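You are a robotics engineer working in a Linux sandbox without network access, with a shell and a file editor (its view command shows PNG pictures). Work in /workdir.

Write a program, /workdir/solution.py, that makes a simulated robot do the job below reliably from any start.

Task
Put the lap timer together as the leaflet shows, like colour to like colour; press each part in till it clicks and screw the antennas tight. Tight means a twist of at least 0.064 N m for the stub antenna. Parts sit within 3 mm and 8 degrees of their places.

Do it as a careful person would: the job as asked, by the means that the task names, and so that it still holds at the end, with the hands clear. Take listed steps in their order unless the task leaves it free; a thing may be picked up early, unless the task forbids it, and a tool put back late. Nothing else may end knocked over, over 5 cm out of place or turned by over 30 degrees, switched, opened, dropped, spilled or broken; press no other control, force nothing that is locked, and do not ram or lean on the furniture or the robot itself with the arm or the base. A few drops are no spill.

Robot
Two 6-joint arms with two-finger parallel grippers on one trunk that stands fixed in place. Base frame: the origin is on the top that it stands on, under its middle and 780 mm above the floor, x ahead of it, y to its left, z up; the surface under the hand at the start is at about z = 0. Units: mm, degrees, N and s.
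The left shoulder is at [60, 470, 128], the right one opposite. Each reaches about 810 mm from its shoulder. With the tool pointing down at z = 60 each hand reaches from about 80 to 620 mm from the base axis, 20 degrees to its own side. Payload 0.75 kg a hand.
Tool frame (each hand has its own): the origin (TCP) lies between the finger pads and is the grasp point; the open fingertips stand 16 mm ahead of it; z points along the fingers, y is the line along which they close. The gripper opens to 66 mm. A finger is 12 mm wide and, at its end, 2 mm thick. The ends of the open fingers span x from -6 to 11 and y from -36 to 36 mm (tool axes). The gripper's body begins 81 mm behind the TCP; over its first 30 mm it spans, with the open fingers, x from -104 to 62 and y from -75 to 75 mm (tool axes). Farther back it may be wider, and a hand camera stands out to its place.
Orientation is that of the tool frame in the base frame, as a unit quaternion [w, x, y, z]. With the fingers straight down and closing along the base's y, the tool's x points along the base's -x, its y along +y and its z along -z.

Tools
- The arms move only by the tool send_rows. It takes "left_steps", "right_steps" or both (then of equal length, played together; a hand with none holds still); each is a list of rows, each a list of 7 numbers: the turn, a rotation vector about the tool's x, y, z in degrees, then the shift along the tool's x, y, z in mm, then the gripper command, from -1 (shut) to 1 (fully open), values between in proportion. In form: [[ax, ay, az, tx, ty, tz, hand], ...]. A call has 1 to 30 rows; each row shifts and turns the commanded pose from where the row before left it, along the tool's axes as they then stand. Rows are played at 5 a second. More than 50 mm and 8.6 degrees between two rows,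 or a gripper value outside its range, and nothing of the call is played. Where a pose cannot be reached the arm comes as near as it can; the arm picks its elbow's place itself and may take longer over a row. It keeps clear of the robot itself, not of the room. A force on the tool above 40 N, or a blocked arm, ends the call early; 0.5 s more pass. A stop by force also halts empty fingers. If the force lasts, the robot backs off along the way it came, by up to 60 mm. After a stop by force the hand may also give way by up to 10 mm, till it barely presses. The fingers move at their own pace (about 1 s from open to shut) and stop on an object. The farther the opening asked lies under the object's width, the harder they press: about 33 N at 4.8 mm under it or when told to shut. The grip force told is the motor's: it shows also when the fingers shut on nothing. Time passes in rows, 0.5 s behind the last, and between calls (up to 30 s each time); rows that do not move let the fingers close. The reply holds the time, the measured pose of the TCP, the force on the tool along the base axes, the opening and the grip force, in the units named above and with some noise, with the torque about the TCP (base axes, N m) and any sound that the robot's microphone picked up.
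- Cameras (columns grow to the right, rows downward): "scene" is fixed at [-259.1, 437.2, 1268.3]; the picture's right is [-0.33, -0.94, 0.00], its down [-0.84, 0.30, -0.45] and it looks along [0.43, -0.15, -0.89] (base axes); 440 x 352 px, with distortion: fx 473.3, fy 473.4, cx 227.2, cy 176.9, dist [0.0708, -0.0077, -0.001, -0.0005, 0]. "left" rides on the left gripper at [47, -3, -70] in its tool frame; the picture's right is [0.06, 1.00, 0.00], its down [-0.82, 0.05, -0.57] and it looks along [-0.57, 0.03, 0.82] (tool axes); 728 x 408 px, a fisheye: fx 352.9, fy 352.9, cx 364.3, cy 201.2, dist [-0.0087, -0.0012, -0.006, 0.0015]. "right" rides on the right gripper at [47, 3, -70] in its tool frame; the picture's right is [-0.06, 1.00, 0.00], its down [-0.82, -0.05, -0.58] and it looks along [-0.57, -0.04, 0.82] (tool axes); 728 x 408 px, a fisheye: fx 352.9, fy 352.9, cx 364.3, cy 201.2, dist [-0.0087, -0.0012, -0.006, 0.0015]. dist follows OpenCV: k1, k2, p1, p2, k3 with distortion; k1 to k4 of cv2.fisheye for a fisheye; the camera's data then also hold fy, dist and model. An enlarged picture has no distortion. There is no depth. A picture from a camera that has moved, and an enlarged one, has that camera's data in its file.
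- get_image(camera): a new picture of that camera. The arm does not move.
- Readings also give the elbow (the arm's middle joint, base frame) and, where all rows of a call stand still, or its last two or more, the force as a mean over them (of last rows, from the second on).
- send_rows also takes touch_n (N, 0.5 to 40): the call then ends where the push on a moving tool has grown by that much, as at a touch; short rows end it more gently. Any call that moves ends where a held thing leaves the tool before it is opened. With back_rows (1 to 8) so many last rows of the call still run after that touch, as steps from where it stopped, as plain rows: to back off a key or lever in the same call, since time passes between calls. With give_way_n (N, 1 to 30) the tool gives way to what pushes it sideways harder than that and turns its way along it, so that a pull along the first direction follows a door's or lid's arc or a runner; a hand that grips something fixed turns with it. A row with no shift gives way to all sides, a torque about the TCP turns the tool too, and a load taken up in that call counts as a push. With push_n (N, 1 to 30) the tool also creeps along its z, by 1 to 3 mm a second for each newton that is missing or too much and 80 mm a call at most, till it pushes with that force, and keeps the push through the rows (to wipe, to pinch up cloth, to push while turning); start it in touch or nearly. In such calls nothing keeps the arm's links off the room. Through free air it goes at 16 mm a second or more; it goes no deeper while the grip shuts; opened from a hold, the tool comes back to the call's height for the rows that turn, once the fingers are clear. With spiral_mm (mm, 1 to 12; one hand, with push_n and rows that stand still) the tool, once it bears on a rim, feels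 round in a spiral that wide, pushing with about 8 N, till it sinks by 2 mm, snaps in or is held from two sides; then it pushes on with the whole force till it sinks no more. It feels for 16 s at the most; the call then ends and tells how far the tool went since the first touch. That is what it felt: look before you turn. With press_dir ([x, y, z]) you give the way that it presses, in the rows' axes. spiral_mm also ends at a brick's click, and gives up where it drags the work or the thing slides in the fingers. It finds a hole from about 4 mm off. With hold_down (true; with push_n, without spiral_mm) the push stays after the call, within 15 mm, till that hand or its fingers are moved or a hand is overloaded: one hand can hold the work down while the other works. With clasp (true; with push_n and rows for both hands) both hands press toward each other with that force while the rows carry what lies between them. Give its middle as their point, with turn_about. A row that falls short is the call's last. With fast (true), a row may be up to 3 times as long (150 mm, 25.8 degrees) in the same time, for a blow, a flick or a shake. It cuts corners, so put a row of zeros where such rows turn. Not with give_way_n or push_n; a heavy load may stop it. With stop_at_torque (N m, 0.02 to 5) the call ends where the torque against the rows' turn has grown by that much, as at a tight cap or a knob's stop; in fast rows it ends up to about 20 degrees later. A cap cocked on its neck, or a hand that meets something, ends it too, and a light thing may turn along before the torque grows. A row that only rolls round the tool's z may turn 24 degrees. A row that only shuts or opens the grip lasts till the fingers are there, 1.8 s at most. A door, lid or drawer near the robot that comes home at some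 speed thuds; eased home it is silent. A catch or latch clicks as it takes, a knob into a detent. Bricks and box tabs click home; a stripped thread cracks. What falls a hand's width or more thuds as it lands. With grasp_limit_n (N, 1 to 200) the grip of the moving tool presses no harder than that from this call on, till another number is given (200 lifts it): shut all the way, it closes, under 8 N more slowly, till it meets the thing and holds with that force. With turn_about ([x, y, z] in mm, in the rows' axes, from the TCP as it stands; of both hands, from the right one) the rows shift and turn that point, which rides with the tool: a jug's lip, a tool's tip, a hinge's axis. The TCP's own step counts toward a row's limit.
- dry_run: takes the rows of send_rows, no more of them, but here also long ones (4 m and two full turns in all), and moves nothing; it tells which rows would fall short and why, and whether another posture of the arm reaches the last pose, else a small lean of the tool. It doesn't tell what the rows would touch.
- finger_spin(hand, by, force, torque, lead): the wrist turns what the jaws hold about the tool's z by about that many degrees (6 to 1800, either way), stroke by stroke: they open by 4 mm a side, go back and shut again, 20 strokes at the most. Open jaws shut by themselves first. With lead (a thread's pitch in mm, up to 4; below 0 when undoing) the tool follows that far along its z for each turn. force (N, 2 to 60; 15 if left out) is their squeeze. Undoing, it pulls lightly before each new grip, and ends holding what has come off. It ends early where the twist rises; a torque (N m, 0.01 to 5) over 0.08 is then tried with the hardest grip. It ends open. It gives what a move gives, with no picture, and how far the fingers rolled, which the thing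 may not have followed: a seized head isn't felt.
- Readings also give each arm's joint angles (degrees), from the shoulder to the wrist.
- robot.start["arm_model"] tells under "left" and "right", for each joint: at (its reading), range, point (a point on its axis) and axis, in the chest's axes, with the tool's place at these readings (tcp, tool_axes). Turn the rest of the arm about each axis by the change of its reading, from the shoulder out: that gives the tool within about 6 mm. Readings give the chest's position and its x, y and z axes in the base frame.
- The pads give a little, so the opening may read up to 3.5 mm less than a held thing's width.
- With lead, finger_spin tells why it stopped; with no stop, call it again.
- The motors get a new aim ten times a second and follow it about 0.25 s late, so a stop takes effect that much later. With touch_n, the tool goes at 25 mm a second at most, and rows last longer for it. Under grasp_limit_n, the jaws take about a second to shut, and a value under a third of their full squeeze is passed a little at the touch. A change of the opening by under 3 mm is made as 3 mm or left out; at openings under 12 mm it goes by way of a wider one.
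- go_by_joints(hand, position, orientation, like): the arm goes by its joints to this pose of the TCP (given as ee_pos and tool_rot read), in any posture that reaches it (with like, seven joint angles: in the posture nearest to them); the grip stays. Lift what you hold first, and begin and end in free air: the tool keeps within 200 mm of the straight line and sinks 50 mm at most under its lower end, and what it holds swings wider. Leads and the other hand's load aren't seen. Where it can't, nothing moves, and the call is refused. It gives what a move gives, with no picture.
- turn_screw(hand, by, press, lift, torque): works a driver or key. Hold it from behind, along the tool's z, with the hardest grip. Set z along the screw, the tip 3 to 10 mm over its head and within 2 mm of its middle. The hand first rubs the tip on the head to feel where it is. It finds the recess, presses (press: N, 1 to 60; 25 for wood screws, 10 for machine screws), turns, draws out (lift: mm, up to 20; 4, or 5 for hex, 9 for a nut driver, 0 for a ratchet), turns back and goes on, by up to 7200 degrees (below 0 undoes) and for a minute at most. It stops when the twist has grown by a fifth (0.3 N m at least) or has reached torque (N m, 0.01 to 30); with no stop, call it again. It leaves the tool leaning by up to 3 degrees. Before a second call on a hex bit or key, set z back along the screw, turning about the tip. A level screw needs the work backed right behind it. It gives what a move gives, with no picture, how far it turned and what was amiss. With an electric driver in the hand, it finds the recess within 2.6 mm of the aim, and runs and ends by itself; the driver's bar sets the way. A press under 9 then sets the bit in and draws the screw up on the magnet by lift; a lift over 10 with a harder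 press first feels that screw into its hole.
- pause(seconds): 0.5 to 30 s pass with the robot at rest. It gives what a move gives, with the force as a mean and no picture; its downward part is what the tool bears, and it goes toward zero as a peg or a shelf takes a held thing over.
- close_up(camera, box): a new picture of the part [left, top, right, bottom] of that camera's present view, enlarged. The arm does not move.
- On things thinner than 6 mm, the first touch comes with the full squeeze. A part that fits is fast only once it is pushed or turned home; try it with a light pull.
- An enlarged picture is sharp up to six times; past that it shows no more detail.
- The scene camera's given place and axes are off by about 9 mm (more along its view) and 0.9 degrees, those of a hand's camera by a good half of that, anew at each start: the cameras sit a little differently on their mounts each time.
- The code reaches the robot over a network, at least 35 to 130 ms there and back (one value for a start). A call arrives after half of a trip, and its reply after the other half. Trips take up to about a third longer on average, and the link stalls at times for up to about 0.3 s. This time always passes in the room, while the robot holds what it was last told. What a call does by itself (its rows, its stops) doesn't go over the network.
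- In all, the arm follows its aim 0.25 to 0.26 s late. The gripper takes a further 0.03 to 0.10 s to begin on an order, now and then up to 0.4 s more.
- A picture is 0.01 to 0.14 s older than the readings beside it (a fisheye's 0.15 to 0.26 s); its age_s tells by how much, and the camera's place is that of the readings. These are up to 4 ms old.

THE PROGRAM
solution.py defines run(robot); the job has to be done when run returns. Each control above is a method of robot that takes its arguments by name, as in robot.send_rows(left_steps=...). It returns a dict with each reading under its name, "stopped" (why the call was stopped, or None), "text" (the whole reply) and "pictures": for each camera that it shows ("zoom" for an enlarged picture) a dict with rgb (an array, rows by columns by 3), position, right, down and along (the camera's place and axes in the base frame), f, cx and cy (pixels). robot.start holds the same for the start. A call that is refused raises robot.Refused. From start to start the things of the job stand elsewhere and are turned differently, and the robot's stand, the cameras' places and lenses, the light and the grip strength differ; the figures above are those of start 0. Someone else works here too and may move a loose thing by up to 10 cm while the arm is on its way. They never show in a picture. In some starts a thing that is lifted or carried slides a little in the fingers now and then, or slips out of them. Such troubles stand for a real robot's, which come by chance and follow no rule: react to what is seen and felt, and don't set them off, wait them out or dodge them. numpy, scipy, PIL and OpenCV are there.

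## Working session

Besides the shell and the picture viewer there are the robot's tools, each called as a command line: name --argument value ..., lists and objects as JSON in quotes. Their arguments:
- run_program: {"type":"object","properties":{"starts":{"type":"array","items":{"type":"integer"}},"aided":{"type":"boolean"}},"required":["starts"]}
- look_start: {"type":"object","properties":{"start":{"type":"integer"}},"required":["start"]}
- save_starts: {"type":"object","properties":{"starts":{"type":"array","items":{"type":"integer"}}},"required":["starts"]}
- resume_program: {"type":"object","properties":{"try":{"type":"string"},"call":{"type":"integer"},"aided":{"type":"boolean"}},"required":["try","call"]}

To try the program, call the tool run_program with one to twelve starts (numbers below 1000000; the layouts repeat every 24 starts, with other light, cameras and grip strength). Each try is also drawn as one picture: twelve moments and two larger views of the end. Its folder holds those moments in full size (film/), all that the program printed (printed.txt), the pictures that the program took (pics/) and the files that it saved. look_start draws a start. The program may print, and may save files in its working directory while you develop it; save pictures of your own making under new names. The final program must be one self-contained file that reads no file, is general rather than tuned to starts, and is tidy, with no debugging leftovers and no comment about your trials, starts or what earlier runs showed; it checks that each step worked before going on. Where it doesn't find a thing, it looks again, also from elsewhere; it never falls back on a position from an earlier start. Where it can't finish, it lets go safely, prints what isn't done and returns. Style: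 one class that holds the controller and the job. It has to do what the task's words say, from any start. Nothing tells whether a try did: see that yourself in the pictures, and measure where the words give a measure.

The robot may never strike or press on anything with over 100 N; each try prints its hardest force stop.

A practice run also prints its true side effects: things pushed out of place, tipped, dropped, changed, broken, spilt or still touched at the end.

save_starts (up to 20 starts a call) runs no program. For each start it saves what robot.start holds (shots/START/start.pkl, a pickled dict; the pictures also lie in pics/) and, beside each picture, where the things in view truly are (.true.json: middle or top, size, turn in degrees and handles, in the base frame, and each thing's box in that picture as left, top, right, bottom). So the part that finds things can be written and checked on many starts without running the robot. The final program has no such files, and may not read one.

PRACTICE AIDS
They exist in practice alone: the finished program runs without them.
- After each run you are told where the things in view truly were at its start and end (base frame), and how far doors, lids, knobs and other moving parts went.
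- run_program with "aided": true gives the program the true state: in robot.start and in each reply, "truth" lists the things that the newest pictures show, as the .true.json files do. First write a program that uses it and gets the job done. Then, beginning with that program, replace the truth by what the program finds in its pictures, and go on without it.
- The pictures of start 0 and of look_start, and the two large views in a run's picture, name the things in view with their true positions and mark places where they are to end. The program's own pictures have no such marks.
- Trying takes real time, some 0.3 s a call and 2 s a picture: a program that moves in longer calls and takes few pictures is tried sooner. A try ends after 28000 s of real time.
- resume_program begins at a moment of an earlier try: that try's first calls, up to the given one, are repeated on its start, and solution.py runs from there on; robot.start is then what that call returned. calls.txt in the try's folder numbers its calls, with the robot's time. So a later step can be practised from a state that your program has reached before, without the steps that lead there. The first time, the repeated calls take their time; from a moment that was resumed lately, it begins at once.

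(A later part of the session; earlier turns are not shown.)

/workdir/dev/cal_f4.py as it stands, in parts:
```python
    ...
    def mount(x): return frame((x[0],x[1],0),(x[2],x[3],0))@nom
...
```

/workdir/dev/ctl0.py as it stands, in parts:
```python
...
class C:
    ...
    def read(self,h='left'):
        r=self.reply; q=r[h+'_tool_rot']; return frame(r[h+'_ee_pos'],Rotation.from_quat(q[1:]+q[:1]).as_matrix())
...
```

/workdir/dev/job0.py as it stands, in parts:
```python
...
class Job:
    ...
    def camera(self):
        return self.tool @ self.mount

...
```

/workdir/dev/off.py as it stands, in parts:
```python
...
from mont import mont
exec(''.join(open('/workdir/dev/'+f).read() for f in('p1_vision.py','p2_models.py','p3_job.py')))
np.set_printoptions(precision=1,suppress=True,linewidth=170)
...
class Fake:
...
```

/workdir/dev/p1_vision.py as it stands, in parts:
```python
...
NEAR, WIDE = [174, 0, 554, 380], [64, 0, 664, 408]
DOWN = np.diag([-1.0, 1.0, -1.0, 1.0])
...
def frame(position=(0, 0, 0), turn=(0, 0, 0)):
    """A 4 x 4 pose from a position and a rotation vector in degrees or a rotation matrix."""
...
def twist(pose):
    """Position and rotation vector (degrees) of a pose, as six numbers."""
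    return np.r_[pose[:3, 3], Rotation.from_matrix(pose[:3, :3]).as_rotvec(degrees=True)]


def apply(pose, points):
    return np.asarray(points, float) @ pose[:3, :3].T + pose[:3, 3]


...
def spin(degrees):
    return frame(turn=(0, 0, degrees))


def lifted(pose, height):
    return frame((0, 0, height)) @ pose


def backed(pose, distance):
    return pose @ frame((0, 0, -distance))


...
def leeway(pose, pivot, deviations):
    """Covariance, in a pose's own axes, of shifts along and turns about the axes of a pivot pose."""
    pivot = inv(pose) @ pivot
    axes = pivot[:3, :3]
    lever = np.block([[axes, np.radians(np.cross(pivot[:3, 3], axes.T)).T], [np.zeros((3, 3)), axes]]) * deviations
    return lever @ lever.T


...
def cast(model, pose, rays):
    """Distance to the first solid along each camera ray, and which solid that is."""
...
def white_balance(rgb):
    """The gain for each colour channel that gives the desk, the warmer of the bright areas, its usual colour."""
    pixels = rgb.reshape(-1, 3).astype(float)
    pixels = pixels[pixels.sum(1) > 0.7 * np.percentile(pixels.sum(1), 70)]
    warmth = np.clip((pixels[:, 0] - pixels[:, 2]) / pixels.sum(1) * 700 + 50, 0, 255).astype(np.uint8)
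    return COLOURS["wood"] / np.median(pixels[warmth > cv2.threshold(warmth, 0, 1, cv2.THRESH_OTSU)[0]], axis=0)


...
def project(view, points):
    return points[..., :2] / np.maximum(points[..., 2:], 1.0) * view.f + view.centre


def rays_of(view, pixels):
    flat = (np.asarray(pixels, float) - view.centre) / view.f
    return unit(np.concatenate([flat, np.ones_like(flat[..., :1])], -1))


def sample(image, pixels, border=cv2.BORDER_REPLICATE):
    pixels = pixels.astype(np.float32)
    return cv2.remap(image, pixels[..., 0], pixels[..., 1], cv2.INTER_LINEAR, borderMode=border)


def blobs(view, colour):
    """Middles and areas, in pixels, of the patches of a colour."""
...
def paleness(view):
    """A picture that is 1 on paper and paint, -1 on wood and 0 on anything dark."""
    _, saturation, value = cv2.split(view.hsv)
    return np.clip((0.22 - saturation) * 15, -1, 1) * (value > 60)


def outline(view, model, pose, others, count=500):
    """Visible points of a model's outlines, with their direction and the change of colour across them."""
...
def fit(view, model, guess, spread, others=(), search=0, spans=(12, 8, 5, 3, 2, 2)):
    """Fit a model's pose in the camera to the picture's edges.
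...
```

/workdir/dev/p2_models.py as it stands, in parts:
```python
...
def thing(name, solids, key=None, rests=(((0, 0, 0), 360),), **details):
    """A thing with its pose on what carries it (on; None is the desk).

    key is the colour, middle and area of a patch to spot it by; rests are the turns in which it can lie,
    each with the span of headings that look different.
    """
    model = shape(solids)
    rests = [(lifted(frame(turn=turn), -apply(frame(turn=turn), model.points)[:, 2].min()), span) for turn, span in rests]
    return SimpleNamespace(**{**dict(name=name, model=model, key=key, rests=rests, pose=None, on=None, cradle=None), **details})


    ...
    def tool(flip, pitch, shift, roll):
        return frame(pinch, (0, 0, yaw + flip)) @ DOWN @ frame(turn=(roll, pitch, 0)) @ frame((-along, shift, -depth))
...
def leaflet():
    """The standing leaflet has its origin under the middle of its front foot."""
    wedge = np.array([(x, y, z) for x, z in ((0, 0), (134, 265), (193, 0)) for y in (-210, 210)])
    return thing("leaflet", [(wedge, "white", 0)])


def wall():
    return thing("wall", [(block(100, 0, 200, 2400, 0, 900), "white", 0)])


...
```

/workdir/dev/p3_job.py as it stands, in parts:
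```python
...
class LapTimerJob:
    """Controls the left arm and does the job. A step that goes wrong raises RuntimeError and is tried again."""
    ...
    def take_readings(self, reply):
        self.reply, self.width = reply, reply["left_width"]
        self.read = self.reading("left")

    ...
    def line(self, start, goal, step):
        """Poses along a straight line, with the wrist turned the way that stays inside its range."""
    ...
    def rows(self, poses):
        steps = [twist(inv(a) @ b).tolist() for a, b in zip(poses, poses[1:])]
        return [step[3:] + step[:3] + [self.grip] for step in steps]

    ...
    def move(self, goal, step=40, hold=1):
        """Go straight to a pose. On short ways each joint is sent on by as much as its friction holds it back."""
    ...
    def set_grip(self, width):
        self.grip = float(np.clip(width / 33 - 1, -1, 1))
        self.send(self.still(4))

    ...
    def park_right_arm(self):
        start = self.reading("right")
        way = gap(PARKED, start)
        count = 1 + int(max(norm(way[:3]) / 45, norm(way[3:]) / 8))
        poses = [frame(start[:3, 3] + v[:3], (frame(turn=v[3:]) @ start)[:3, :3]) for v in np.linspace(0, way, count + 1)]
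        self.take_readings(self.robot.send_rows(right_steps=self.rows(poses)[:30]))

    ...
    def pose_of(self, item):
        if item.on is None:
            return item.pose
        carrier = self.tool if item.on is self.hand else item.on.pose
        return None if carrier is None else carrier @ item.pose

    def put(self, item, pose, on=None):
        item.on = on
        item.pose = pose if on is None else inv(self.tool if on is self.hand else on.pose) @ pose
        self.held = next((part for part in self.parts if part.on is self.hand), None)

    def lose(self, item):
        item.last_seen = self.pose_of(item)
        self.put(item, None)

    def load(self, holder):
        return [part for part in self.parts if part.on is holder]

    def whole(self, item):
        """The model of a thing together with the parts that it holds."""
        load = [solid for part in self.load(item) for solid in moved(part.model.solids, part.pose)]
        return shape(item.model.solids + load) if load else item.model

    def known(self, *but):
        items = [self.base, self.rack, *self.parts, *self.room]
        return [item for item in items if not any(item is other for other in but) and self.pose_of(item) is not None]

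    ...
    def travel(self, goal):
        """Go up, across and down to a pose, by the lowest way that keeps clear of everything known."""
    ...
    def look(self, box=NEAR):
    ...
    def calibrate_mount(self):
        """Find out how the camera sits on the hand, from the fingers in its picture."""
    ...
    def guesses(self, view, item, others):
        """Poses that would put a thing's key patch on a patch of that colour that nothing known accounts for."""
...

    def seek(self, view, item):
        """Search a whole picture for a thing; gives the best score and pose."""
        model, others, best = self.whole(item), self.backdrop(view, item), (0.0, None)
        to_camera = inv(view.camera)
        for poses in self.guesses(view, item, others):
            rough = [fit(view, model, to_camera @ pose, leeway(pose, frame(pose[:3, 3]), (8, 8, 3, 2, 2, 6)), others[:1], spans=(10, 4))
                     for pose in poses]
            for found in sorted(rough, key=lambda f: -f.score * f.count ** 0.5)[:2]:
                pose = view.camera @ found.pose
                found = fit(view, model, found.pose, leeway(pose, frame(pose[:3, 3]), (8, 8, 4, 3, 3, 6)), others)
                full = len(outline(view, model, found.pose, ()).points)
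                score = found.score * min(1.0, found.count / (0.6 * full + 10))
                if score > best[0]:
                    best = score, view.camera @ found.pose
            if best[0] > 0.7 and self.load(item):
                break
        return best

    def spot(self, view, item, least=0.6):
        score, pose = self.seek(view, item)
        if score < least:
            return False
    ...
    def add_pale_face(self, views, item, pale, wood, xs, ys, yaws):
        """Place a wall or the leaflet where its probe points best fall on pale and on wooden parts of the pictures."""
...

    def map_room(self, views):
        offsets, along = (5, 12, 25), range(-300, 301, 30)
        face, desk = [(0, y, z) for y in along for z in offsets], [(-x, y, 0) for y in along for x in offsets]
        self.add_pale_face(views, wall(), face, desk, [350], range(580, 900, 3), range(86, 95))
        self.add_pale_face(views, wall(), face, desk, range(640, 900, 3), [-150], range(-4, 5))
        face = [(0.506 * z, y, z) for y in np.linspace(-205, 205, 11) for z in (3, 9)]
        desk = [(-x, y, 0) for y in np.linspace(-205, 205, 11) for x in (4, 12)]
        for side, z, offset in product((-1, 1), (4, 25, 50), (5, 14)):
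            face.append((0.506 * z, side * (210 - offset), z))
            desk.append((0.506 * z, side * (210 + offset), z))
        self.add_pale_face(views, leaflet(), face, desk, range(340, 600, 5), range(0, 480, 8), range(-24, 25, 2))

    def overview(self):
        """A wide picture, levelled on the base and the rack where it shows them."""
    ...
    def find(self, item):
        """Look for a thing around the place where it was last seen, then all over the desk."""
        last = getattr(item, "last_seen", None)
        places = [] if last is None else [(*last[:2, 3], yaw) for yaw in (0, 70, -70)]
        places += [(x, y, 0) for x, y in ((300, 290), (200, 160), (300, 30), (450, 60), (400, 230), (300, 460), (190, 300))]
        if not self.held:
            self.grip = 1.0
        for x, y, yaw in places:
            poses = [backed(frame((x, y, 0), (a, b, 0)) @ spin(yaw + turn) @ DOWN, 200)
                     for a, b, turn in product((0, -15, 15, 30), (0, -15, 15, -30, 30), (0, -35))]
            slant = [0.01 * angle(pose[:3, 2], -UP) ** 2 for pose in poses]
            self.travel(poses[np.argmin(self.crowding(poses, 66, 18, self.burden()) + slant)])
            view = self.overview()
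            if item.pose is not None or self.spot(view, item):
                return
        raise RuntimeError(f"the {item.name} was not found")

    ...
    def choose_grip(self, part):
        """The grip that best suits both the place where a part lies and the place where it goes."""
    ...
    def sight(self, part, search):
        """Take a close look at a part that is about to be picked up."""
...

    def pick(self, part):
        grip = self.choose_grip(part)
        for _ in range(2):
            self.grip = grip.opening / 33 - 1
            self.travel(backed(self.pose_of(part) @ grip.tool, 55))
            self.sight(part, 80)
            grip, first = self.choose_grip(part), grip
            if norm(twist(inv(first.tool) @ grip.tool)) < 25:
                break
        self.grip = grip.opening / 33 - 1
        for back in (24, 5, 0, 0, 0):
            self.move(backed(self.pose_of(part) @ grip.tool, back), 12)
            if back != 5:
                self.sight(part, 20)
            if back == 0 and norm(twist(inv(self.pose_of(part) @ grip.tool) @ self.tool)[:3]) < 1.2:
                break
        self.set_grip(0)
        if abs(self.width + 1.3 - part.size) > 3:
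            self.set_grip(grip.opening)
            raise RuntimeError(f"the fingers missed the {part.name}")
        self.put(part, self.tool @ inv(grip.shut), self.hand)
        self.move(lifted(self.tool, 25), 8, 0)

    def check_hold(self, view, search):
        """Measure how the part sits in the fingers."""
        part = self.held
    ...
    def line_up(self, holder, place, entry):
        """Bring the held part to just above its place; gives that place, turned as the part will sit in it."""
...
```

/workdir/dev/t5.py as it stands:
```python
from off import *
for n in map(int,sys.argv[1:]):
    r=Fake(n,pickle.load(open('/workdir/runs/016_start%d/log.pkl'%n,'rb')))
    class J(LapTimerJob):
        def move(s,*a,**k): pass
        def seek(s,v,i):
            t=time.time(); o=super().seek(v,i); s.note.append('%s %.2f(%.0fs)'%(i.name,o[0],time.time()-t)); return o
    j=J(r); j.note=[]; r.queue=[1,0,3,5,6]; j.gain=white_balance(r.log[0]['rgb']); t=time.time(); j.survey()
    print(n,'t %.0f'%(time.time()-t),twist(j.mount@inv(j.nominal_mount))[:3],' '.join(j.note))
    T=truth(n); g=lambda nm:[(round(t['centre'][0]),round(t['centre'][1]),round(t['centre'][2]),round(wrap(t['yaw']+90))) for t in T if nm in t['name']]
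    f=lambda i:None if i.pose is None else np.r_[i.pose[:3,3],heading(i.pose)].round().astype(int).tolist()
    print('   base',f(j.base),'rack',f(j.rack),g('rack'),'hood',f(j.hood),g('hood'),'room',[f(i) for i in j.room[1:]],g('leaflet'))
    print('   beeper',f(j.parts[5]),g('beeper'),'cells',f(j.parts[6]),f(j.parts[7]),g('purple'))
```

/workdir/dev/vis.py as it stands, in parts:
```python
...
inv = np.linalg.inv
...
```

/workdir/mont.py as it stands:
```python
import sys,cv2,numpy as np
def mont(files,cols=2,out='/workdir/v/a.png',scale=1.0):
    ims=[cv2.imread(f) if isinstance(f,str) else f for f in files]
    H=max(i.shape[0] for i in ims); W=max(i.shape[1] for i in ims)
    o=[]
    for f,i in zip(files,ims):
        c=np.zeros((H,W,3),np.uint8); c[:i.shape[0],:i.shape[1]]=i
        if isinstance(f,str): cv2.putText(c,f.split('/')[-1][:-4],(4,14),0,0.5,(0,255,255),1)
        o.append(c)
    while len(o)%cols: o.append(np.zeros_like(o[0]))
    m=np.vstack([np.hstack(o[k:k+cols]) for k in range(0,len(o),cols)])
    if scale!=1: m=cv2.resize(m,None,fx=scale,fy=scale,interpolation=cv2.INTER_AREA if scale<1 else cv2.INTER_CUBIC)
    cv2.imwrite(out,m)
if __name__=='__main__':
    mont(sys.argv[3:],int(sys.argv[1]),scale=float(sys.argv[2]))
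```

```bash
cd /workdir/dev; python3 t5.py 1 4 12 14 16 20 | cut -c1-330; cat > t4.py <<'E'
from off import *
ims=[]
for n in (22,0,14):
    r=Fake(n,pickle.load(open('/workdir/runs/016_start%d/log.pkl'%n,'rb')))
    j=LapTimerJob(r); j.gain=white_balance(r.log[0]['rgb']); r.queue=[1,0,3,5,6]; j.calibrate_mount()
    V=[j.overview() for _ in range(4)]
    X,Y=np.meshgrid(np.arange(900,300,-3),np.arange(700,-500,-3),indexing='ij'); P=np.stack([X,Y,0*X],-1)
    for v in V[2:]:
        im=sample(paleness(v),project(v,apply(inv(v.camera),P)),cv2.BORDER_CONSTANT); im=cv2.cvtColor((im*127+128).astype(np.uint8),cv2.COLOR_GRAY2BGR); im[(900-700)//3,::3]=(0,0,255); ims.append(im)
mont(ims,2)
E
python3 t4.py
```

```text
1 t 47 [-3.8  0.4 -3.5] base 0.85(2s) rack 0.71(41s) beeper 0.31(0s) beeper 0.93(0s) beeper 0.68(0s) beeper 0.73(0s) cell 0.76(0s) cell 0.93(0s) cell 0.93(0s) cell 0.88(0s) cell 0.76(0s) cell 0.82(0s) cell 0.87(0s) cell 0.88(0s) hood 0.97(0s) hood 0.88(0s) hood 0.00(0s) hood 0.00(0s)
   base [308, 303, 0, -3] rack [230, 92, 0, -5] [] hood [253, 515, 1, 174] [(249, 506, 32, -3)] room [[350, 652, 0, 86], [727, -150, 0, -4], [490, 384, 0, -2]] []
   beeper [143, -18, 0, 0] [(158, -29, 11, 77)] cells [265, 107, 20, -83] [444, 31, 7, 48] [(446, 24, 9, 51), (263, 94, 22, -79)]
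4 t 12 [2.6 3.9 1.2] base 0.84(2s) rack 0.71(7s) beeper 1.00(0s) beeper 0.93(0s) beeper 0.28(0s) beeper 0.23(0s) cell 0.19(0s) cell 0.52(0s) cell 0.00(0s) cell 0.00(0s) cell 0.19(0s) cell 0.52(0s) cell 0.00(0s) cell 0.00(0s) hood 0.99(0s) hood 0.65(0s) hood 0.54(0s) hood 0.00(0s)
   base [294, 286, 0, 0] rack [271, 61, 0, 0] [(272, 65, 10, 0)] hood [309, 503, 1, 115] [(308, 504, 32, 114)] room [[350, 646, 0, 91], [757, -150, 0, 3], [345, 168, 0, 2]] [(557, 376, 133, -7)]
   beeper [704, 491, 21, 0] [(96, 246, 11, -68)] cells None None [(399, 49, 9, 2), (441, -27, 9, 11)]
12 t 9 [-3.7  2.7  1. ] base 0.81(3s) rack 0.74(2s) beeper 0.32(0s) beeper 1.00(0s) beeper 1.00(0s) beeper 1.00(0s) cell 0.64(0s) cell 0.80(0s) cell 0.81(0s) cell 0.00(0s) cell 0.64(0s) cell 0.80(0s) cell 0.75(0s) cell 0.00(0s) hood 0.97(0s) hood 0.97(0s) hood 0.00(0s) hood 0.00(0s)
   base [294, 286, 0, 4] rack [273, 72, 0, -3] [] hood [227, 495, 2, -3] [(234, 498, 32, -6)] room [[350, 655, 0, 93], [760, -150, 0, 3], [430, 352, 0, 12]] []
   beeper [498, 70, 0, 0] [(493, 49, 11, -103)] cells [300, -33, 8, 14] [293, 135, 24, -6] [(288, 123, 22, -7), (291, -35, 18, 7)]
14 t 7 [ 3.  -2.6 -4.6] base 0.84(2s) rack 0.76(2s) beeper 0.96(0s) beeper 0.90(0s) beeper 1.00(0s) beeper 0.24(0s) cell 0.74(0s) cell 0.95(0s) cell 0.89(0s) cell 0.00(0s) cell 0.00(0s) cell 0.63(0s) cell 0.74(0s) cell 0.00(0s) hood 0.95(0s) hood 0.00(0s) hood 0.94(0s) hood 0.00(0s)
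   base [293, 278, 0, 1] rack [273, 53, 0, 1] [(272, 65, 10, 0)] hood [396, 519, 1, 157] [(397, 521, 32, -24)] room [[350, 640, 0, 91], [685, -150, 0, 3], [455, 192, 0, -4]] [(550, 186, 133, -5)]
   beeper [149, 61, 0, 0] [(147, 84, 11, 94)] cells [152, 171, 7, -89] [235, -76, 8, -169] [(154, 185, 9, -91), (231, -44, 18, -177)]
16 t 15 [ 2.1 -1.2 -4.6] base 0.83(2s) rack 0.75(9s) beeper 0.36(0s) beeper 1.00(0s) beeper 1.00(0s) beeper 1.00(0s) cell 0.69(0s) cell 0.99(0s) cell 0.89(0s) cell 0.75(0s) cell 0.69(0s) cell 0.80(0s) cell 0.73(0s) cell 0.75(0s) hood 0.90(0s) hood 0.00(0s) hood 0.00(0s) hood 0.00(0s)
   base [292, 303, 0, 0] rack [262, 89, 0, 0] [(260, 81, 10, 1)] hood [294, 556, 2, 171] [(295, 548, 32, 171)] room [[350, 655, 0, 89], [706, -150, 0, -2], [465, 328, 0, 8]] [(561, 336, 133, 8)]
   beeper [496, 77, 0, 0] [(501, 73, 11, -156)] cells [172, 222, 9, -78] [400, 159, 8, -12] [(400, 153, 9, -11), (168, 212, 9, -77)]
20 t 44 [ 1.9  5.5 -0.1] base 0.81(1s) rack 0.78(38s) beeper 0.36(0s) beeper 1.00(0s) beeper 1.00(0s) beeper 1.00(0s) cell 0.73(0s) cell 0.92(0s) cell 0.82(0s) cell 0.00(0s) cell 0.46(0s) cell 0.29(0s) cell 0.81(0s) cell 0.00(0s) hood 0.99(0s) hood 0.66(0s) hood 0.76(0s) hood 0.00(0s)
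   base [297, 286, 0, 0] rack [234, 81, 0, 1] [] hood [319, 503, -1, 122] [(317, 504, 32, -58)] room [[350, 643, 0, 90], [748, -150, 0, 2], [485, 352, 0, -6]] []
   beeper [521, 29, 0, 0] [(526, 30, 11, -149)] cells [250, 136, 23, 1] [255, 34, 22, 2] [(253, 139, 22, 1), (255, 43, 22, 1)]
```

View /workdir/v/a.png

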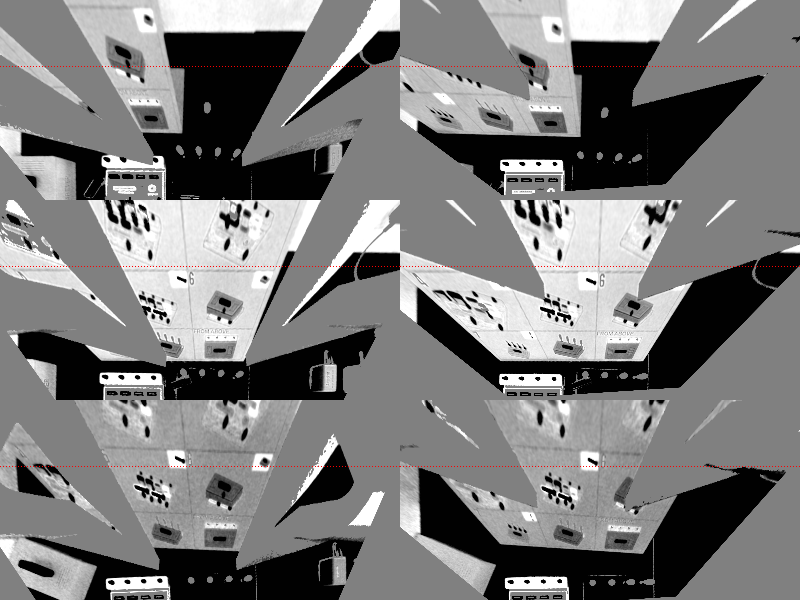

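```bash
cd /workdir/dev; python3 - <<'E'
import re
def sub(f,a,b):
    s=open(f).read(); assert s.count(a)==1,(a,s.count(a)); open(f,'w').write(s.replace(a,b))
open('ed.py','w').write('''def sub(f,a,b):
    s=open(f).read(); assert s.count(a)==1,(a,s.count(a)); open(f,'w').write(s.replace(a,b))
def method(name,text,f='p3_job.py'):
    """replace a whole method (or function when text is not indented)"""
    import re
    s=open(f).read(); ind='    ' if text.startswith('    ') or not text else ''
    m=re.search(r'^'+ind+r'def '+name+r'\\(.*?(?=\\n\\n+'+ind+r'[^ \\n]|\\n\\n\\n|\\Z)',s,re.S|re.M); assert m,name
    open(f,'w').write(s[:m.start()]+text.rstrip('\\n')+s[m.end():] if text else s[:m.start()]+s[m.end()+2:])
''')
from ed import *
sub('p1_vision.py','(0.22 - saturation) * 15','(0.27 - saturation) * 15')
method('guesses','''    def guesses(self, view, item):
        """Poses that would put a thing's key patch on a patch of that colour that nothing known accounts for."""
        keys = [item.key] if item.key else []
        keys += [(part.key[0], apply(part.pose, part.key[1]), part.key[2]) for part in self.load(item)]
        eye, others = view.camera[:3, 3], self.known(item, *self.load(item))
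        for colour, point, area in [key for key in keys if key[0] != "black"][::-1][:4] or keys[-1:]:
            taken = [apply(self.pose_of(o), o.key[1]) - eye for o in others if o.key and o.key[0] == colour]
            for middle, pixels in zip(*blobs(view, colour)):
                ray = rays_of(view, middle)
                way = view.camera[:3, :3] @ ray
                if way[2] > -0.3 or any(norm(np.cross(way, spot)) < 16 for spot in taken):
                    continue
                heights = {o.name: eye[2] + way[2] * cast(o.model, inv(view.camera) @ self.pose_of(o), ray[None])[0][0]
                           for o in others}
                floor = max(0.0, *(heights.pop(name, 0.0) for name in ("base", "rack", "hood")))
                size = pixels * ((floor - eye[2]) / way[2] / view.f) ** 2 * ray[2] ** 3 / area
                if max(heights.get(o.name, 0) for o in self.room) > 25 or not 0.2 < size < 3:
                    continue
                poses = [lifted(spin(yaw) @ rest, floor) for rest, span in item.rests for yaw in range(0, span, 12)]
                spots = [apply(pose, point) for pose in poses]
                yield [frame(eye + way * (spot[2] - eye[2]) / way[2] - spot) @ pose for pose, spot in zip(poses, spots)]
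''')
method('seek','''    def seek(self, view, item):
        """Search a whole picture for a thing; gives the best score and pose."""
        def refine(pose, others, spans):
            spread = leeway(pose, frame(pose[:3, 3]), (8, 8, 4, 3, 3, 6))
            return fit(view, model, inv(view.camera) @ pose, spread, others, spans=spans)

        model, backdrop, best = self.whole(item), self.backdrop(view, item), (0.0, None)
        for poses in self.guesses(view, item):
            rough = [refine(pose, backdrop[:1], (int(view.f / 25), 4)) for pose in poses]
            for found in sorted(rough, key=lambda f: -f.score * f.count ** 0.5)[:2]:
                found = refine(view.camera @ found.pose, backdrop, (12, 8, 5, 3, 2, 2))
                pose = view.camera @ found.pose
                score = found.score * min(1.0, found.count / (0.6 * len(outline(view, model, found.pose, ()).points) + 10))
                if item.last_seen is not None:
                    score -= min(0.1, 0.001 * norm(pose[:3, 3] - item.last_seen[:3, 3]))
                if score > best[0]:
                    best = score, pose
            if best[0] > 0.7 and self.load(item):
                break
        return best
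''')
method('map_room','''    def map_room(self, views):
        offsets, along = (5, 12, 25), range(-300, 301, 30)
        face, desk = [(0, y, z) for y in along for z in offsets], [(-x, y, 0) for y in along for x in offsets]
        self.add_pale_face(views, wall(), face, desk, [350], range(580, 900, 3), range(86, 95))
        face = [(0.506 * z, y, z) for y in np.linspace(-205, 205, 11) for z in (3, 9, 30)]
        desk = [(-x, y, 0) for y in np.linspace(-205, 205, 11) for x in (4, 10, 18)]
        for side, z, offset in product((-1, 1), (4, 25, 50), (5, 14)):
            face.append((0.506 * z, side * (210 - offset), z))
            desk.append((0.506 * z, side * (210 + offset), z))
        self.add_pale_face(views, leaflet(), face, desk, range(340, 600, 5), range(0, 480, 8), range(-24, 25, 2))
''')
sub('p3_job.py','last = getattr(item, "last_seen", None)','last = item.last_seen')
sub('p2_models.py','''    return SimpleNamespace(**{**dict(name=name, model=model, key=key, rests=rests, pose=None, on=None, cradle=None), **details})''',
'''    usual = dict(name=name, model=model, key=key, rests=rests, pose=None, on=None, last_seen=None, cradle=None)
    return SimpleNamespace(**{**usual, **details})''')
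method('pick','''    def pick(self, part):
        grip = self.choose_grip(part)
        self.grip = grip.opening / 33 - 1
        self.travel(backed(self.pose_of(part) @ grip.tool, 55 if part.on else 85))
        if part.on is None:
            self.lose(part)
            if not self.spot(self.look(), part, 0.55):
                raise RuntimeError(f"the {part.name} is not where it was")
            grip = self.choose_grip(part)
            self.grip = grip.opening / 33 - 1
            self.travel(backed(part.pose @ grip.tool, 55))
        self.sight(part, 70)
        for back in (24, 5, 0, 0, 0):
            self.move(backed(self.pose_of(part) @ grip.tool, back), 12)
            if back != 5:
                self.sight(part, 20)
            if back == 0 and norm(twist(inv(self.pose_of(part) @ grip.tool) @ self.tool)[:3]) < 1.2:
                break
        self.set_grip(0)
        if abs(self.width + 1.3 - part.size) > 3:
            self.set_grip(grip.opening)
            raise RuntimeError(f"the fingers missed the {part.name}")
        self.put(part, self.tool @ inv(grip.shut), self.hand)
        self.move(lifted(self.tool, 25), 8, 0)
''')
E
python3 t5.py 22 0 1 4 12 14 16 20 | cut -c1-250 | grep -v "^[0-9]"; 
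```

```text
   base [342, 291, 0, 0] rack [341, 81, 0, -3] [(340, 85, 10, -2)] hood [320, 526, -4, 92] [(325, 532, 32, -89)] room [[350, 637, 0, 91], [495, 368, 0, -2]] [(595, 366, 133, -1)]
   beeper [567, 80, 0, 0] [(564, 86, 11, 71)] cells [339, 410, 8, 55] [192, 103, 8, 171] [(335, 413, 9, 57), (199, 109, 9, 169)]
   base [302, 295, 0, -1] rack [289, 73, 0, -2] [(286, 69, 10, -1)] hood [316, 592, 2, 88] [(314, 584, 32, 90)] room [[350, 646, 0, 89], [415, 184, 0, 0]] []
   beeper [145, 4, -1, 0] [(148, -3, 11, 111)] cells [168, 182, 5, -27] [344, 156, 22, -158] [(345, 155, 22, -159), (166, 174, 9, -27)]
   base [308, 303, 0, -3] rack [230, 92, 0, -5] [] hood [252, 516, 2, 174] [(249, 506, 32, -3)] room [[350, 652, 0, 86], [475, 392, 0, 4]] []
   beeper [143, -18, 0, 0] [(158, -29, 11, 77)] cells [265, 107, 19, -83] [444, 30, 7, 48] [(446, 24, 9, 51), (263, 94, 22, -79)]
   base [294, 286, 0, 0] rack [271, 61, 0, 0] [(272, 65, 10, 0)] hood [309, 503, 1, 115] [(308, 504, 32, 114)] room [[350, 646, 0, 91], [465, 392, 0, -8]] [(557, 376, 133, -7)]
   beeper [93, 239, -1, 0] [(96, 246, 11, -68)] cells [439, -32, 7, 11] [402, 39, 9, 3] [(399, 49, 9, 2), (441, -27, 9, 11)]
   base [294, 286, 0, 4] rack [273, 72, 0, -3] [] hood [227, 495, 2, -3] [(234, 498, 32, -6)] room [[350, 652, 0, 94], [430, 344, 0, 12]] []
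   beeper [499, 70, 0, 0] [(493, 49, 11, -103)] cells [300, -33, 7, 15] [293, 135, 23, -6] [(288, 123, 22, -7), (291, -35, 18, 7)]
   base [293, 278, 0, 1] rack [273, 53, 0, 1] [(272, 65, 10, 0)] hood [396, 519, 1, 157] [(397, 521, 32, -24)] room [[350, 637, 0, 91], [455, 192, 0, -4]] [(550, 186, 133, -5)]
   beeper [149, 61, 0, 0] [(147, 84, 11, 94)] cells [152, 171, 7, -89] [235, -76, 8, -169] [(154, 185, 9, -91), (231, -44, 18, -177)]
   base [292, 303, 0, 0] rack [261, 89, 0, 0] [(260, 81, 10, 1)] hood [294, 556, 3, 171] [(295, 548, 32, 171)] room [[350, 655, 0, 89], [465, 328, 0, 8]] [(561, 336, 133, 8)]
   beeper [496, 78, 0, 0] [(501, 73, 11, -156)] cells [172, 222, 8, -78] [400, 160, 8, -10] [(400, 153, 9, -11), (168, 212, 9, -77)]
   base [297, 286, 0, 0] rack [234, 81, 0, 1] [] hood [317, 501, -1, 122] [(317, 504, 32, -58)] room [[350, 640, 0, 90], [485, 352, 0, -6]] []
   beeper [518, 29, 0, 0] [(526, 30, 11, -149)] cells [248, 136, 23, 1] [255, 34, 22, 2] [(253, 139, 22, 1), (255, 43, 22, 1)]
```

```bash
cd /workdir/dev; cat > dbg.py <<'E'


import pickle,time as _time,traceback
np.set_printoptions(precision=1,suppress=True,linewidth=200)
_KNOWN=('time','left_mean','hardest','stops so','left_ee','left_tool','left_force','left_torque','left_width','left_grip','left_joint ','left_elbow','right','chest','left joints allow')
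_out=open('dbg.txt','w',buffering=1)
def say(*a): print(*a,file=_out)
_fit=fit; _last=[None]
def fit(*a,**k):
    _last[0]=_fit(*a,**k); return _last[0]
class Spy:
    def __init__(s,r): s.r=r; s.start=r.start; s.Refused=r.Refused; s.n=0; s.pic=None
    def __getattr__(s,k):
        def f(**kw):
            s.n+=1; o=getattr(s.r,k)(**kw)
            if k=='close_up': s.pic=o['pictures']['zoom']
            elif k not in('dry_run','get_image'):
                e=[l for l in o['text'].split('\n') if not l.startswith(_KNOWN)]
                if e: say('   ! call',s.n,e)
            return o
        return f
class D(LapTimerJob):
    def __init__(s,robot):
        s.log=[]; super().__init__(Spy(robot))
    def state(s,t=''):
        r=s.reply; say('  ',t,'#%d'%s.robot.n,'t',r['time'],'tool',twist(s.tool@DOWN),'F',r.get('left_mean force',r['left_force']),'T',r['left_torque'],'w',r['left_width'],'elb',r['left_elbow'][1])
    def look(s,box=NEAR):
        v=super().look(box); p=dict(s.robot.pic); p['rgb']=cv2.imencode('.jpg',p['rgb'][...,::-1],[1,97])[1]
        s.log.append(dict(pic=p,call=s.robot.n,read=s.read,lean=s.lean,rise=s.rise,mount=s.mount,gain=s.gain,width=s.width,q=s.reply['left_joint angles'],
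            things=[(t.name,s.pose_of(t),'hand' if t.on is s.hand else t.on and t.on.name) for t in [s.base,s.rack,*s.parts,*s.room]]))
        return v
    def calibrate_mount(s):
        o=super().calibrate_mount(); say('mount %.2f'%_last[0].score,twist(s.mount@inv(s.nominal_mount))); return o
    def locate(s,v,h,*a,**k):
        o=super().locate(v,h,*a,**k); say('    p%d'%(len(s.log)-1),h.name,'%.2f %d'%(_last[0].score,_last[0].count),twist(h.pose)[[0,1,5]],'lean',s.lean[:2],'rise %.1f'%s.rise,'' if o else 'FAILED'); return o
    def seek(s,v,i):
        t=_time.time(); o=super().seek(v,i); say('    p%d seek'%(len(s.log)-1),i.name,'%.2f'%o[0],None if o[1] is None else twist(o[1]),'%.0fs'%(_time.time()-t)); return o
    def sight(s,p,*a):
        try: super().sight(p,*a)
        finally: say('    p%d sight'%(len(s.log)-1),'%.2f %d'%(_last[0].score,_last[0].count),None if p.pose is None else twist(p.pose))
    def check_hold(s,v,search):
        o=super().check_hold(v,search); s.hs=_last[0].score; return o
    def gauge(s,*a,**k):
        o=super().gauge(*a,**k); h=s.held; say('       held %.2f'%s.hs,twist(DOWN@h.pose),'miss',o); return o
    def choose_grip(s,p,*a,**k):
        t=_time.time(); g=super().choose_grip(p,*a,**k); say('   grip cost %.0f'%g.cost,'tool',twist(s.pose_of(p)@g.tool@DOWN),'open',g.opening,'%.1fs'%(_time.time()-t)); return g
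    def travel(s,g,*a,**k):
        t=_time.time(); o=super().travel(g,*a,**k); s.state('travelled %.0fs'%(_time.time()-t)); return o
    def set_grip(s,w):
        super().set_grip(w); s.state('grip')
    def push(s,*a,**k):
        s.state('before'); o=super().push(*a,**k); s.state('pushed'); return o
    def install(s,p):
        say('=====',p.name,'#%d'%s.robot.n,'p%d'%len(s.log))
        try: return super().install(p)
        except RuntimeError as e: say('TROUBLE',e); raise
    def survey(s):
        super().survey(); say('room',[twist(t.pose)[[0,1,5]] for t in s.room[1:]])
    def truth(s,name):
        return [(t['centre'],t['yaw'],t['tilt'],t['foot_top_z']) for t in s.robot.get_image(camera='left').get('truth',[]) if name in t['name']]
    def go(s,f):
        try: f()
        except Exception: say(traceback.format_exc()); print(traceback.format_exc()[-600:])
        finally: pickle.dump(s.log,open('log.pkl','wb'))
E
cat > b.sh <<'E'
#!/bin/bash
cd /workdir/dev; cat p1_vision.py p2_models.py p3_job.py dbg.py $1 > ../solution.py; python3 -m py_compile ../solution.py && echo built
E
chmod +x b.sh
cat > x1.py <<'E'
def run(robot):
    j=D(robot)
    def f():
        j.park_right_arm(); j.survey()
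        for y in (-60,0,60,120):
          for z in (25,120):
            o=[]
            for tilt in (0,15):
              last=None
              for x in range(220,60,-15):
                g=frame((x,y,z),(0,tilt,0))@DOWN
                ps=j.line(j.read,g,500); ps=ps[np.unique(np.linspace(0,len(ps)-1,4).astype(int))]
                t=robot.dry_run(left_steps=j.rows(ps))['text']
                if 'every row' not in t: break
                last=x
              o.append(last)
            say('keepout',y,z,o,t[:200] if z==25 else '')
        p=j.antennas[0]; j.pick(p)
        place=j.line_up(j.base,p.seat,p.entry)
        for h in (0,-2,-4,-6):
            j.move(lifted(j.base.pose@place@inv(p.pose),p.entry+h),5,3); j.state('down'); j.gauge(j.base,place,0)
        say(j.truth('antenna'))
        for k in range(4):
            j.take_readings(j.robot.finger_spin(hand='left',by=360 if k<2 else 1800,force=15,torque=0.07,lead=0.7)); j.state('spun'); j.gauge(j.base,place,10); say(j.truth('antenna'))
            if 'nothing' in j.reply['text']: break
        j.put(p,j.base.pose@place,j.base); j.set_grip(34); j.move(lifted(j.tool,40),10); j.look()
    j.go(f)
E
./b.sh x1.py
```

```text
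built
```

run_program --starts '[3]' --aided true

```text
start 3: the program ran to its end; ended at 282 s after 169 calls; force stops 0; side effects: none; picture: runs/017_start3/film.png
truly, at the start (base frame, mm): red receiver card middle [193.0, 42.0, 24.0], turned -90.0 degrees; yellow receiver card middle [193.0, 134.0, 24.0], turned -90.0 degrees; green receiver card middle [193.0, -4.0, 24.0], turned -90.0 degrees; blue receiver card middle [193.0, 88.0, 24.0], turned -90.0 degrees; processor card middle [238.0, 107.0, 24.0], turned -90.0 degrees; round beeper middle [173.0, 225.0, 11.0], turned -142.0 degrees; purple cell middle [436.0, 25.0, 9.0], turned 46.0 degrees; purple cell middle [149.0, 311.0, 9.0], turned -76.0 degrees; timer hood middle [327.0, 485.0, 32.0], turned -167.0 degrees; stub antenna middle [353.0, 134.0, 39.0], turned -90.0 degrees; stub antenna middle [353.0, 88.0, 39.0], turned -90.0 degrees; stub antenna middle [353.0, 42.0, 39.0], turned -90.0 degrees; stub antenna middle [353.0, -4.0, 39.0], turned -90.0 degrees; timer parts rack middle [272.0, 65.0, 10.0], turned -90.0 degrees; timer base middle [297.0, 290.0, 18.0], turned -90.0 degrees; flight battery middle [367.0, -250.0, 19.0], turned -90.0 degrees
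truly, at the end (base frame, mm): red receiver card middle [193.0, 42.0, 24.0], turned -90.0 degrees; yellow receiver card middle [193.0, 134.0, 24.0], turned -90.0 degrees; green receiver card middle [193.0, -4.0, 24.0], turned -90.0 degrees; blue receiver card middle [193.0, 88.0, 24.0], turned -90.0 degrees; processor card middle [238.0, 107.0, 24.0], turned -90.0 degrees; round beeper middle [173.0, 225.0, 11.0], turned -142.0 degrees; purple cell middle [436.0, 25.0, 9.0], turned 46.0 degrees; purple cell middle [149.0, 311.0, 9.0], turned -76.0 degrees; timer hood middle [327.0, 485.0, 32.0], turned -167.0 degrees; stub antenna middle [360.0, 357.0, 63.0], turned -53.0 degrees; stub antenna middle [353.0, 88.0, 39.0], turned -90.0 degrees; stub antenna middle [353.0, 42.0, 39.0], turned -90.0 degrees; stub antenna middle [353.0, -4.0, 39.0], turned -90.0 degrees; timer base middle [298.0, 291.0, 18.0], turned -90.0 degrees; timer leaflet middle [560.0, 374.0, 133.0], turned -94.0 degrees; spare motor middle [312.0, -453.0, 20.0], turned -35.0 degrees
```

```bash
cd /workdir; cut -c1-260 runs/017_start3/dbg.txt | grep -v seek
```

```text
mount 0.94 [-0.6  0.7  4.5 -0.1 -0.2 -0.4]
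    p1 base 0.84 694 [294.7 291.9  -0.5] lean [-0.3 -1.1] rise 0.5 
    p1 rack 0.74 481 [270.   71.4  -0.5] lean [ 0.1 -1.2] rise 0.1 
    p2 base 0.90 462 [298.1 291.3  -0.9] lean [-0.8 -1. ] rise 0.1 
    p2 rack 0.78 455 [270.3  67.3  -0.8] lean [-0.8 -0.7] rise -0.4 
    p3 base 0.89 685 [298.1 294.2  -0.5] lean [-0.5 -1.2] rise 0.1 
    p3 rack 0.69 603 [273.3  69.2  -0.4] lean [-0.3 -1.4] rise -0.1 
    p4 base 0.72 497 [300.  294.1  -0.1] lean [-0.2 -1.3] rise 0.6 
    p4 rack 0.69 364 [275.2  68.5  -0.1] lean [-0.6 -1.3] rise 0.9 
room [array([350., 649.,  89.]), array([465., 376.,  -4.])]
keepout -60 25 [190, 145] left hand would fall short: row 3 (row 3: the arm would meet the robot's body; short by 6.0 mm and 0.0 degrees; no clear posture reaches the last pose from here; it does with the tool turned by [-15.0
keepout -60 120 [190, 145] 
keepout 0 25 [175, 130] left hand would fall short: row 3 (row 3: the arm would meet the robot's body; short by 8.0 mm and 1.0 degrees; no clear posture reaches the last pose from here; it does with the tool turned by [-15.0
keepout 0 120 [175, 130] 
keepout 60 25 [160, 115] left hand would fall short: row 3 (row 3: the arm would meet the robot's body; short by 9.0 mm and 1.0 degrees; no clear posture reaches the last pose from here; it does with the tool turned by [-15.0
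keepout 60 120 [160, 115] 
keepout 120 25 [145, 100] left hand would fall short: row 3 (row 3: the arm would meet the robot's body; short by 11.0 mm and 1.0 degrees; no clear posture reaches the last pose from here; it does with the tool turned by [-15.
keepout 120 120 [145, 100] 
   grip cost 0 tool [354.9 137.4  72.5   0.    0.  -45.1] open 34 0.1s
   travelled 2s #11 t 34.4 tool [356.3 139.9 129.8   0.4  -0.4 -45.2] F [5.4, -6.7, 0.4] T [0.21, 0.07, -0.02] w 34.0 elb 354.0
    p5 rack 0.77 209 [270.8  70.9  -1.5] lean [-0.3 -1.6] rise 3.6 
    p5 sight 0.91 172 [79.5 68.8  4.3 -0.1  0.  -0. ]
    p6 rack 0.65 206 [275.4  68.2  -0.9] lean [-0.2 -1.8] rise 2.5 
    p6 sight 0.92 228 [78.9 70.   5.7  0.3  0.1 -0.4]
    p7 rack 0.87 202 [274.6  68.7  -0.8] lean [-0.2 -1.4] rise 1.0 
    p7 sight 0.91 304 [79.  70.1  6.2  0.2 -0.2 -0.2]
    p8 rack 0.88 230 [274.8  68.1  -0.6] lean [-0.1 -1.4] rise 0.7 
    p8 sight 0.91 315 [78.9 70.   6.3  0.1 -0.1 -0.2]
    p9 rack 0.88 205 [274.9  68.3  -0.7] lean [-0.2 -1.4] rise 0.7 
    p9 sight 0.92 296 [78.9 70.1  6.3  0.2 -0.2 -0.1]
   grip #22 t 43.4 tool [354.6 136.5  76.8   0.1  -0.  -45.3] F [2.72, -3.61, -0.88] T [0.06, -0.04, -0.03] w 14.4 elb 343.0
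   travelled 7s #26 t 48.5 tool [363.7 357.9 134.4   0.4  -0.4 -14.9] F [0.7, -0.5, 3.5] T [0.01, 0.23, 0.03] w 14.4 elb 455.0
    p10 base 0.80 522 [296.6 293.   -0.7] lean [-0.2 -1.3] rise 1.0 
       held 0.86 [ -0.4  -0.2 -69.5  -0.5  -0.8  45.3] miss [ 3.4 -2.5 37.  -1.  -1.   1. ]
    p11 base 0.81 516 [296.2 292.9  -0.8] lean [-0.1 -1.2] rise 0.8 
       held 0.82 [ -0.4  -0.2 -69.4  -0.5  -0.8  45.3] miss [-0.2 -0.7 18.9 -0.1  0.2  0. ]
    p12 base 0.77 490 [296.  292.6  -0.9] lean [-0.2 -1.2] rise 0.8 
       held 0.84 [ -0.9  -0.3 -70.1  -0.2   0.1  45.6] miss [ 0.2  1.  11.2  0.8  0.6 -0.1]
    p13 base 0.78 482 [296.3 292.8  -0.8] lean [-0.1 -1.1] rise 0.6 
       held 0.85 [ -0.5  -0.2 -69.7  -0.4  -0.5  45.5] miss [ 0.2  0.4  8.8  0.  -0.3  0.3]
   down #34 t 54.5 tool [360.6 357.6 106.8   0.2   0.5 -16.7] F [-3.96, 0.93, 0.35] T [0.13, 0.22, 0.0] w 14.4 elb 451.0
    p14 base 0.77 488 [296.5 292.8  -0.8] lean [-0.1 -1.1] rise 0.5 
       held 0.88 [ -0.9  -0.2 -70.   -0.2   0.   45.5] miss [-0.2  0.2  8.5  0.2  0.4 -0.4]
   down #36 t 56.1 tool [359.8 357.5 103.1   0.5   0.1 -16.1] F [4.74, -1.17, -1.01] T [-0.06, 0.22, 0.05] w 14.4 elb 451.0
    p15 base 0.78 469 [296.5 293.1  -0.9] lean [-0.1 -1.1] rise 0.6 
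       held 0.86 [ -0.7   0.2 -69.4  -0.1  -0.8  45.4] miss [-0.3  0.4  5.2 -0.1 -0.8  0.1]
   down #38 t 58.0 tool [360.1 357.5 103.2   0.1   0.9 -16.3] F [-8.44, 2.28, 2.1] T [0.09, -0.31, -0.01] w 14.4 elb 450.2
    p16 base 0.78 472 [296.5 293.   -0.9] lean [-0.1 -1. ] rise 0.5 
       held 0.83 [ -0.    0.5 -69.3  -0.1  -1.6  45.3] miss [-0.3  0.4  5.3 -0.1 -0.7 -0.1]
   down #40 t 59.7 tool [362.4 357.6 102.8  -0.2   1.1 -16.3] F [-11.06, 3.69, 12.37] T [0.15, 0.13, -0.05] w 14.4 elb 450.0
    p17 base 0.76 469 [297.2 292.9  -0.9] lean [ 0.  -1.2] rise -0.1 
       held 0.83 [ -1.5   0.4 -69.3   0.4  -0.3  45. ] miss [-0.   0.3  4.8  0.5  0.4 -0.3]
[([361.0, 356.0, 66.0], -61.0, 2, [31.0, 102.0]), ([353.0, 88.0, 39.0], -90.0, 0, [4.0, 74.0]), ([353.0, 42.0, 39.0], -90.0, 0, [4.0, 74.0]), ([353.0, -4.0, 39.0], -90.0, 0, [4.0, 74.0])]
   ! call 43 ['fingers rolled: 360.0', 'strokes: 4']
   spun #43 t 117.1 tool [360.5 357.2 100.8  -0.6   1.  -16.3] F [2.78, -1.03, 1.32] T [-0.01, 0.2, 0.02] w 66.0 elb 449.9
    p18 base 0.82 433 [297.4 293.8  -1.6] lean [-0.1 -1.1] rise 0.5 
       held 0.84 [  1.5   1.8 -69.3   0.7  -1.7  44.9] miss [-0.2  0.3  3.4  0.  -0.6  0.2]
[([361.0, 356.0, 65.0], -59.0, 0, [30.0, 100.0]), ([353.0, 88.0, 39.0], -90.0, 0, [4.0, 74.0]), ([353.0, 42.0, 39.0], -90.0, 0, [4.0, 74.0]), ([353.0, -4.0, 39.0], -90.0, 0, [4.0, 74.0])]
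   ! call 46 ['fingers rolled: 360.0', 'strokes: 4']
   spun #46 t 178.1 tool [363.6 357.3  98.7  -1.    0.8 -22.7] F [-2.11, 0.35, 0.41] T [0.04, -0.12, -0.02] w 65.6 elb 450.1
    p19 base 0.80 406 [297.  294.2  -1.3] lean [-0.1 -1.1] rise 0.6 
       held 0.80 [ -3.    1.6 -67.7   1.3  -1.4  44.5] miss [-0.1  0.4  2.6  0.  -0.5 -7. ]
[([360.0, 357.0, 64.0], -57.0, 0, [29.0, 99.0]), ([353.0, 88.0, 39.0], -90.0, 0, [4.0, 74.0]), ([353.0, 42.0, 39.0], -90.0, 0, [4.0, 74.0]), ([353.0, -4.0, 39.0], -90.0, 0, [4.0, 74.0])]
   ! call 49 ['fingers rolled: 165.0', 'strokes: 5', 'stopped: the arm has no room for the strokes']
   spun #49 t 219.1 tool [360.2 358.6  97.8   2.    1.3 177.6] F [1.9, -2.0, 1.8] T [0.24, 0.1, 0.01] w 15.2 elb 450.9
    p20 base 0.62 269 [298.8 292.6  -1.3] lean [-0.  -1.1] rise 0.3 
       held 0.68 [ -3.   -0.9 -66.2  -0.6   0.8  44.6] miss [   0.7   -0.1    2.7   -1.     0.5 -166.5]
[([360.0, 357.0, 64.0], 135.0, 0, [29.0, 99.0]), ([353.0, 88.0, 39.0], -90.0, 0, [4.0, 74.0]), ([353.0, 42.0, 39.0], -90.0, 0, [4.0, 74.0]), ([353.0, -4.0, 39.0], -90.0, 0, [4.0, 74.0])]
   ! call 52 ['fingers rolled: 197.0', 'strokes: 4', 'stopped: the twist at the wrist rose to the torque asked for']
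   spun #52 t 278.4 tool [363.8 357.8 101.4  -0.8   1.  -18.1] F [3.3, -1.03, 0.93] T [-0.02, 0.21, 0.02] w 66.0 elb 450.1
    p21 base 0.81 414 [297.  294.4  -1.1] lean [-0.1 -1.1] rise 0.6 
       held 0.81 [ -3.1   1.6 -71.5   1.1  -1.5  44.2] miss [-0.2  0.4  1.7  0.1 -0.6 -2.8]
[([360.0, 357.0, 63.0], -53.0, 0, [28.0, 98.0]), ([353.0, 88.0, 39.0], -90.0, 0, [4.0, 74.0]), ([353.0, 42.0, 39.0], -90.0, 0, [4.0, 74.0]), ([353.0, -4.0, 39.0], -90.0, 0, [4.0, 74.0])]
   grip #55 t 280.6 tool [363.8 357.8 101.7  -0.9   0.9 -18.1] F [1.21, 0.01, 0.29] T [0.0, 0.14, -0.01] w 34.0 elb 450.1
```

```bash
cd /workdir; sed -n '36,44p' runs/017_start3/calls.txt | cut -c1-160; grep -n "finger_spin" runs/017_start3/calls.txt | cut -c1-150; cat > solution.py <<'E'
def run(robot):
    def send(rows,**k):
        r=robot.send_rows(left_steps=rows,**k)
        e=[l for l in r['text'].split('\n') if l.startswith(('heard','stopped'))]
        return r,'t %.0f q7 %.1f z %.1f F %s T %s w %.1f %s'%(r['time'],r['left_joint angles'][6],r['left_ee_pos'][2],r['left_force'],r['left_torque'],r['left_width'],e)
    def truth(): return [(t['centre'],t['yaw'],t['tilt']) for t in robot.get_image(camera='left')['truth'] if 'antenna' in t['name'] and t['centre'][1]>300]
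    def roll(a,g,step=24,**k):
        n=int(abs(a)/step+0.999); return send([[0,0,a/n,0,0,0,g]]*n,**k)
    O=24/33-1
    print(roll(100,-1,15,stop_at_torque=0.06)[1],truth())
    for i in range(8):
        send([[0]*6+[O]]); r,_=roll(-200,O); send([[0]*6+[-1]]*2)
        r,s=roll(200,-1,10,stop_at_torque=0.06); print(s,truth())
        if r['stopped']: break
    for T in (0.06,0.08,0.1,0.13,0.17,0.22,0.3,0.4,0.6):
        send([[0]*6+[O]]); r=send([[0]*6+[O]])[0]; roll(r['left_joint angles'][6]-30,O); a=send([[0]*6+[-1]]*2)[0]
        r,s=roll(60,-1,2,stop_at_torque=T); print(T,'from',a['left_joint angles'][6],a['left_torque'][2],s,truth())
        if 'crack' in s: break
E
```

```text
36 26.5 s dry_run
37 26.6 s dry_run
38 26.6 s dry_run
39 26.7 s dry_run
40 26.8 s dry_run
41 26.8 s dry_run
42 26.9 s dry_run
43 27.0 s dry_run
44 27.0 s dry_run
155:155 117.1 s finger_spin
158:158 178.1 s finger_spin
161:161 219.1 s finger_spin
164:164 278.4 s finger_spin
```

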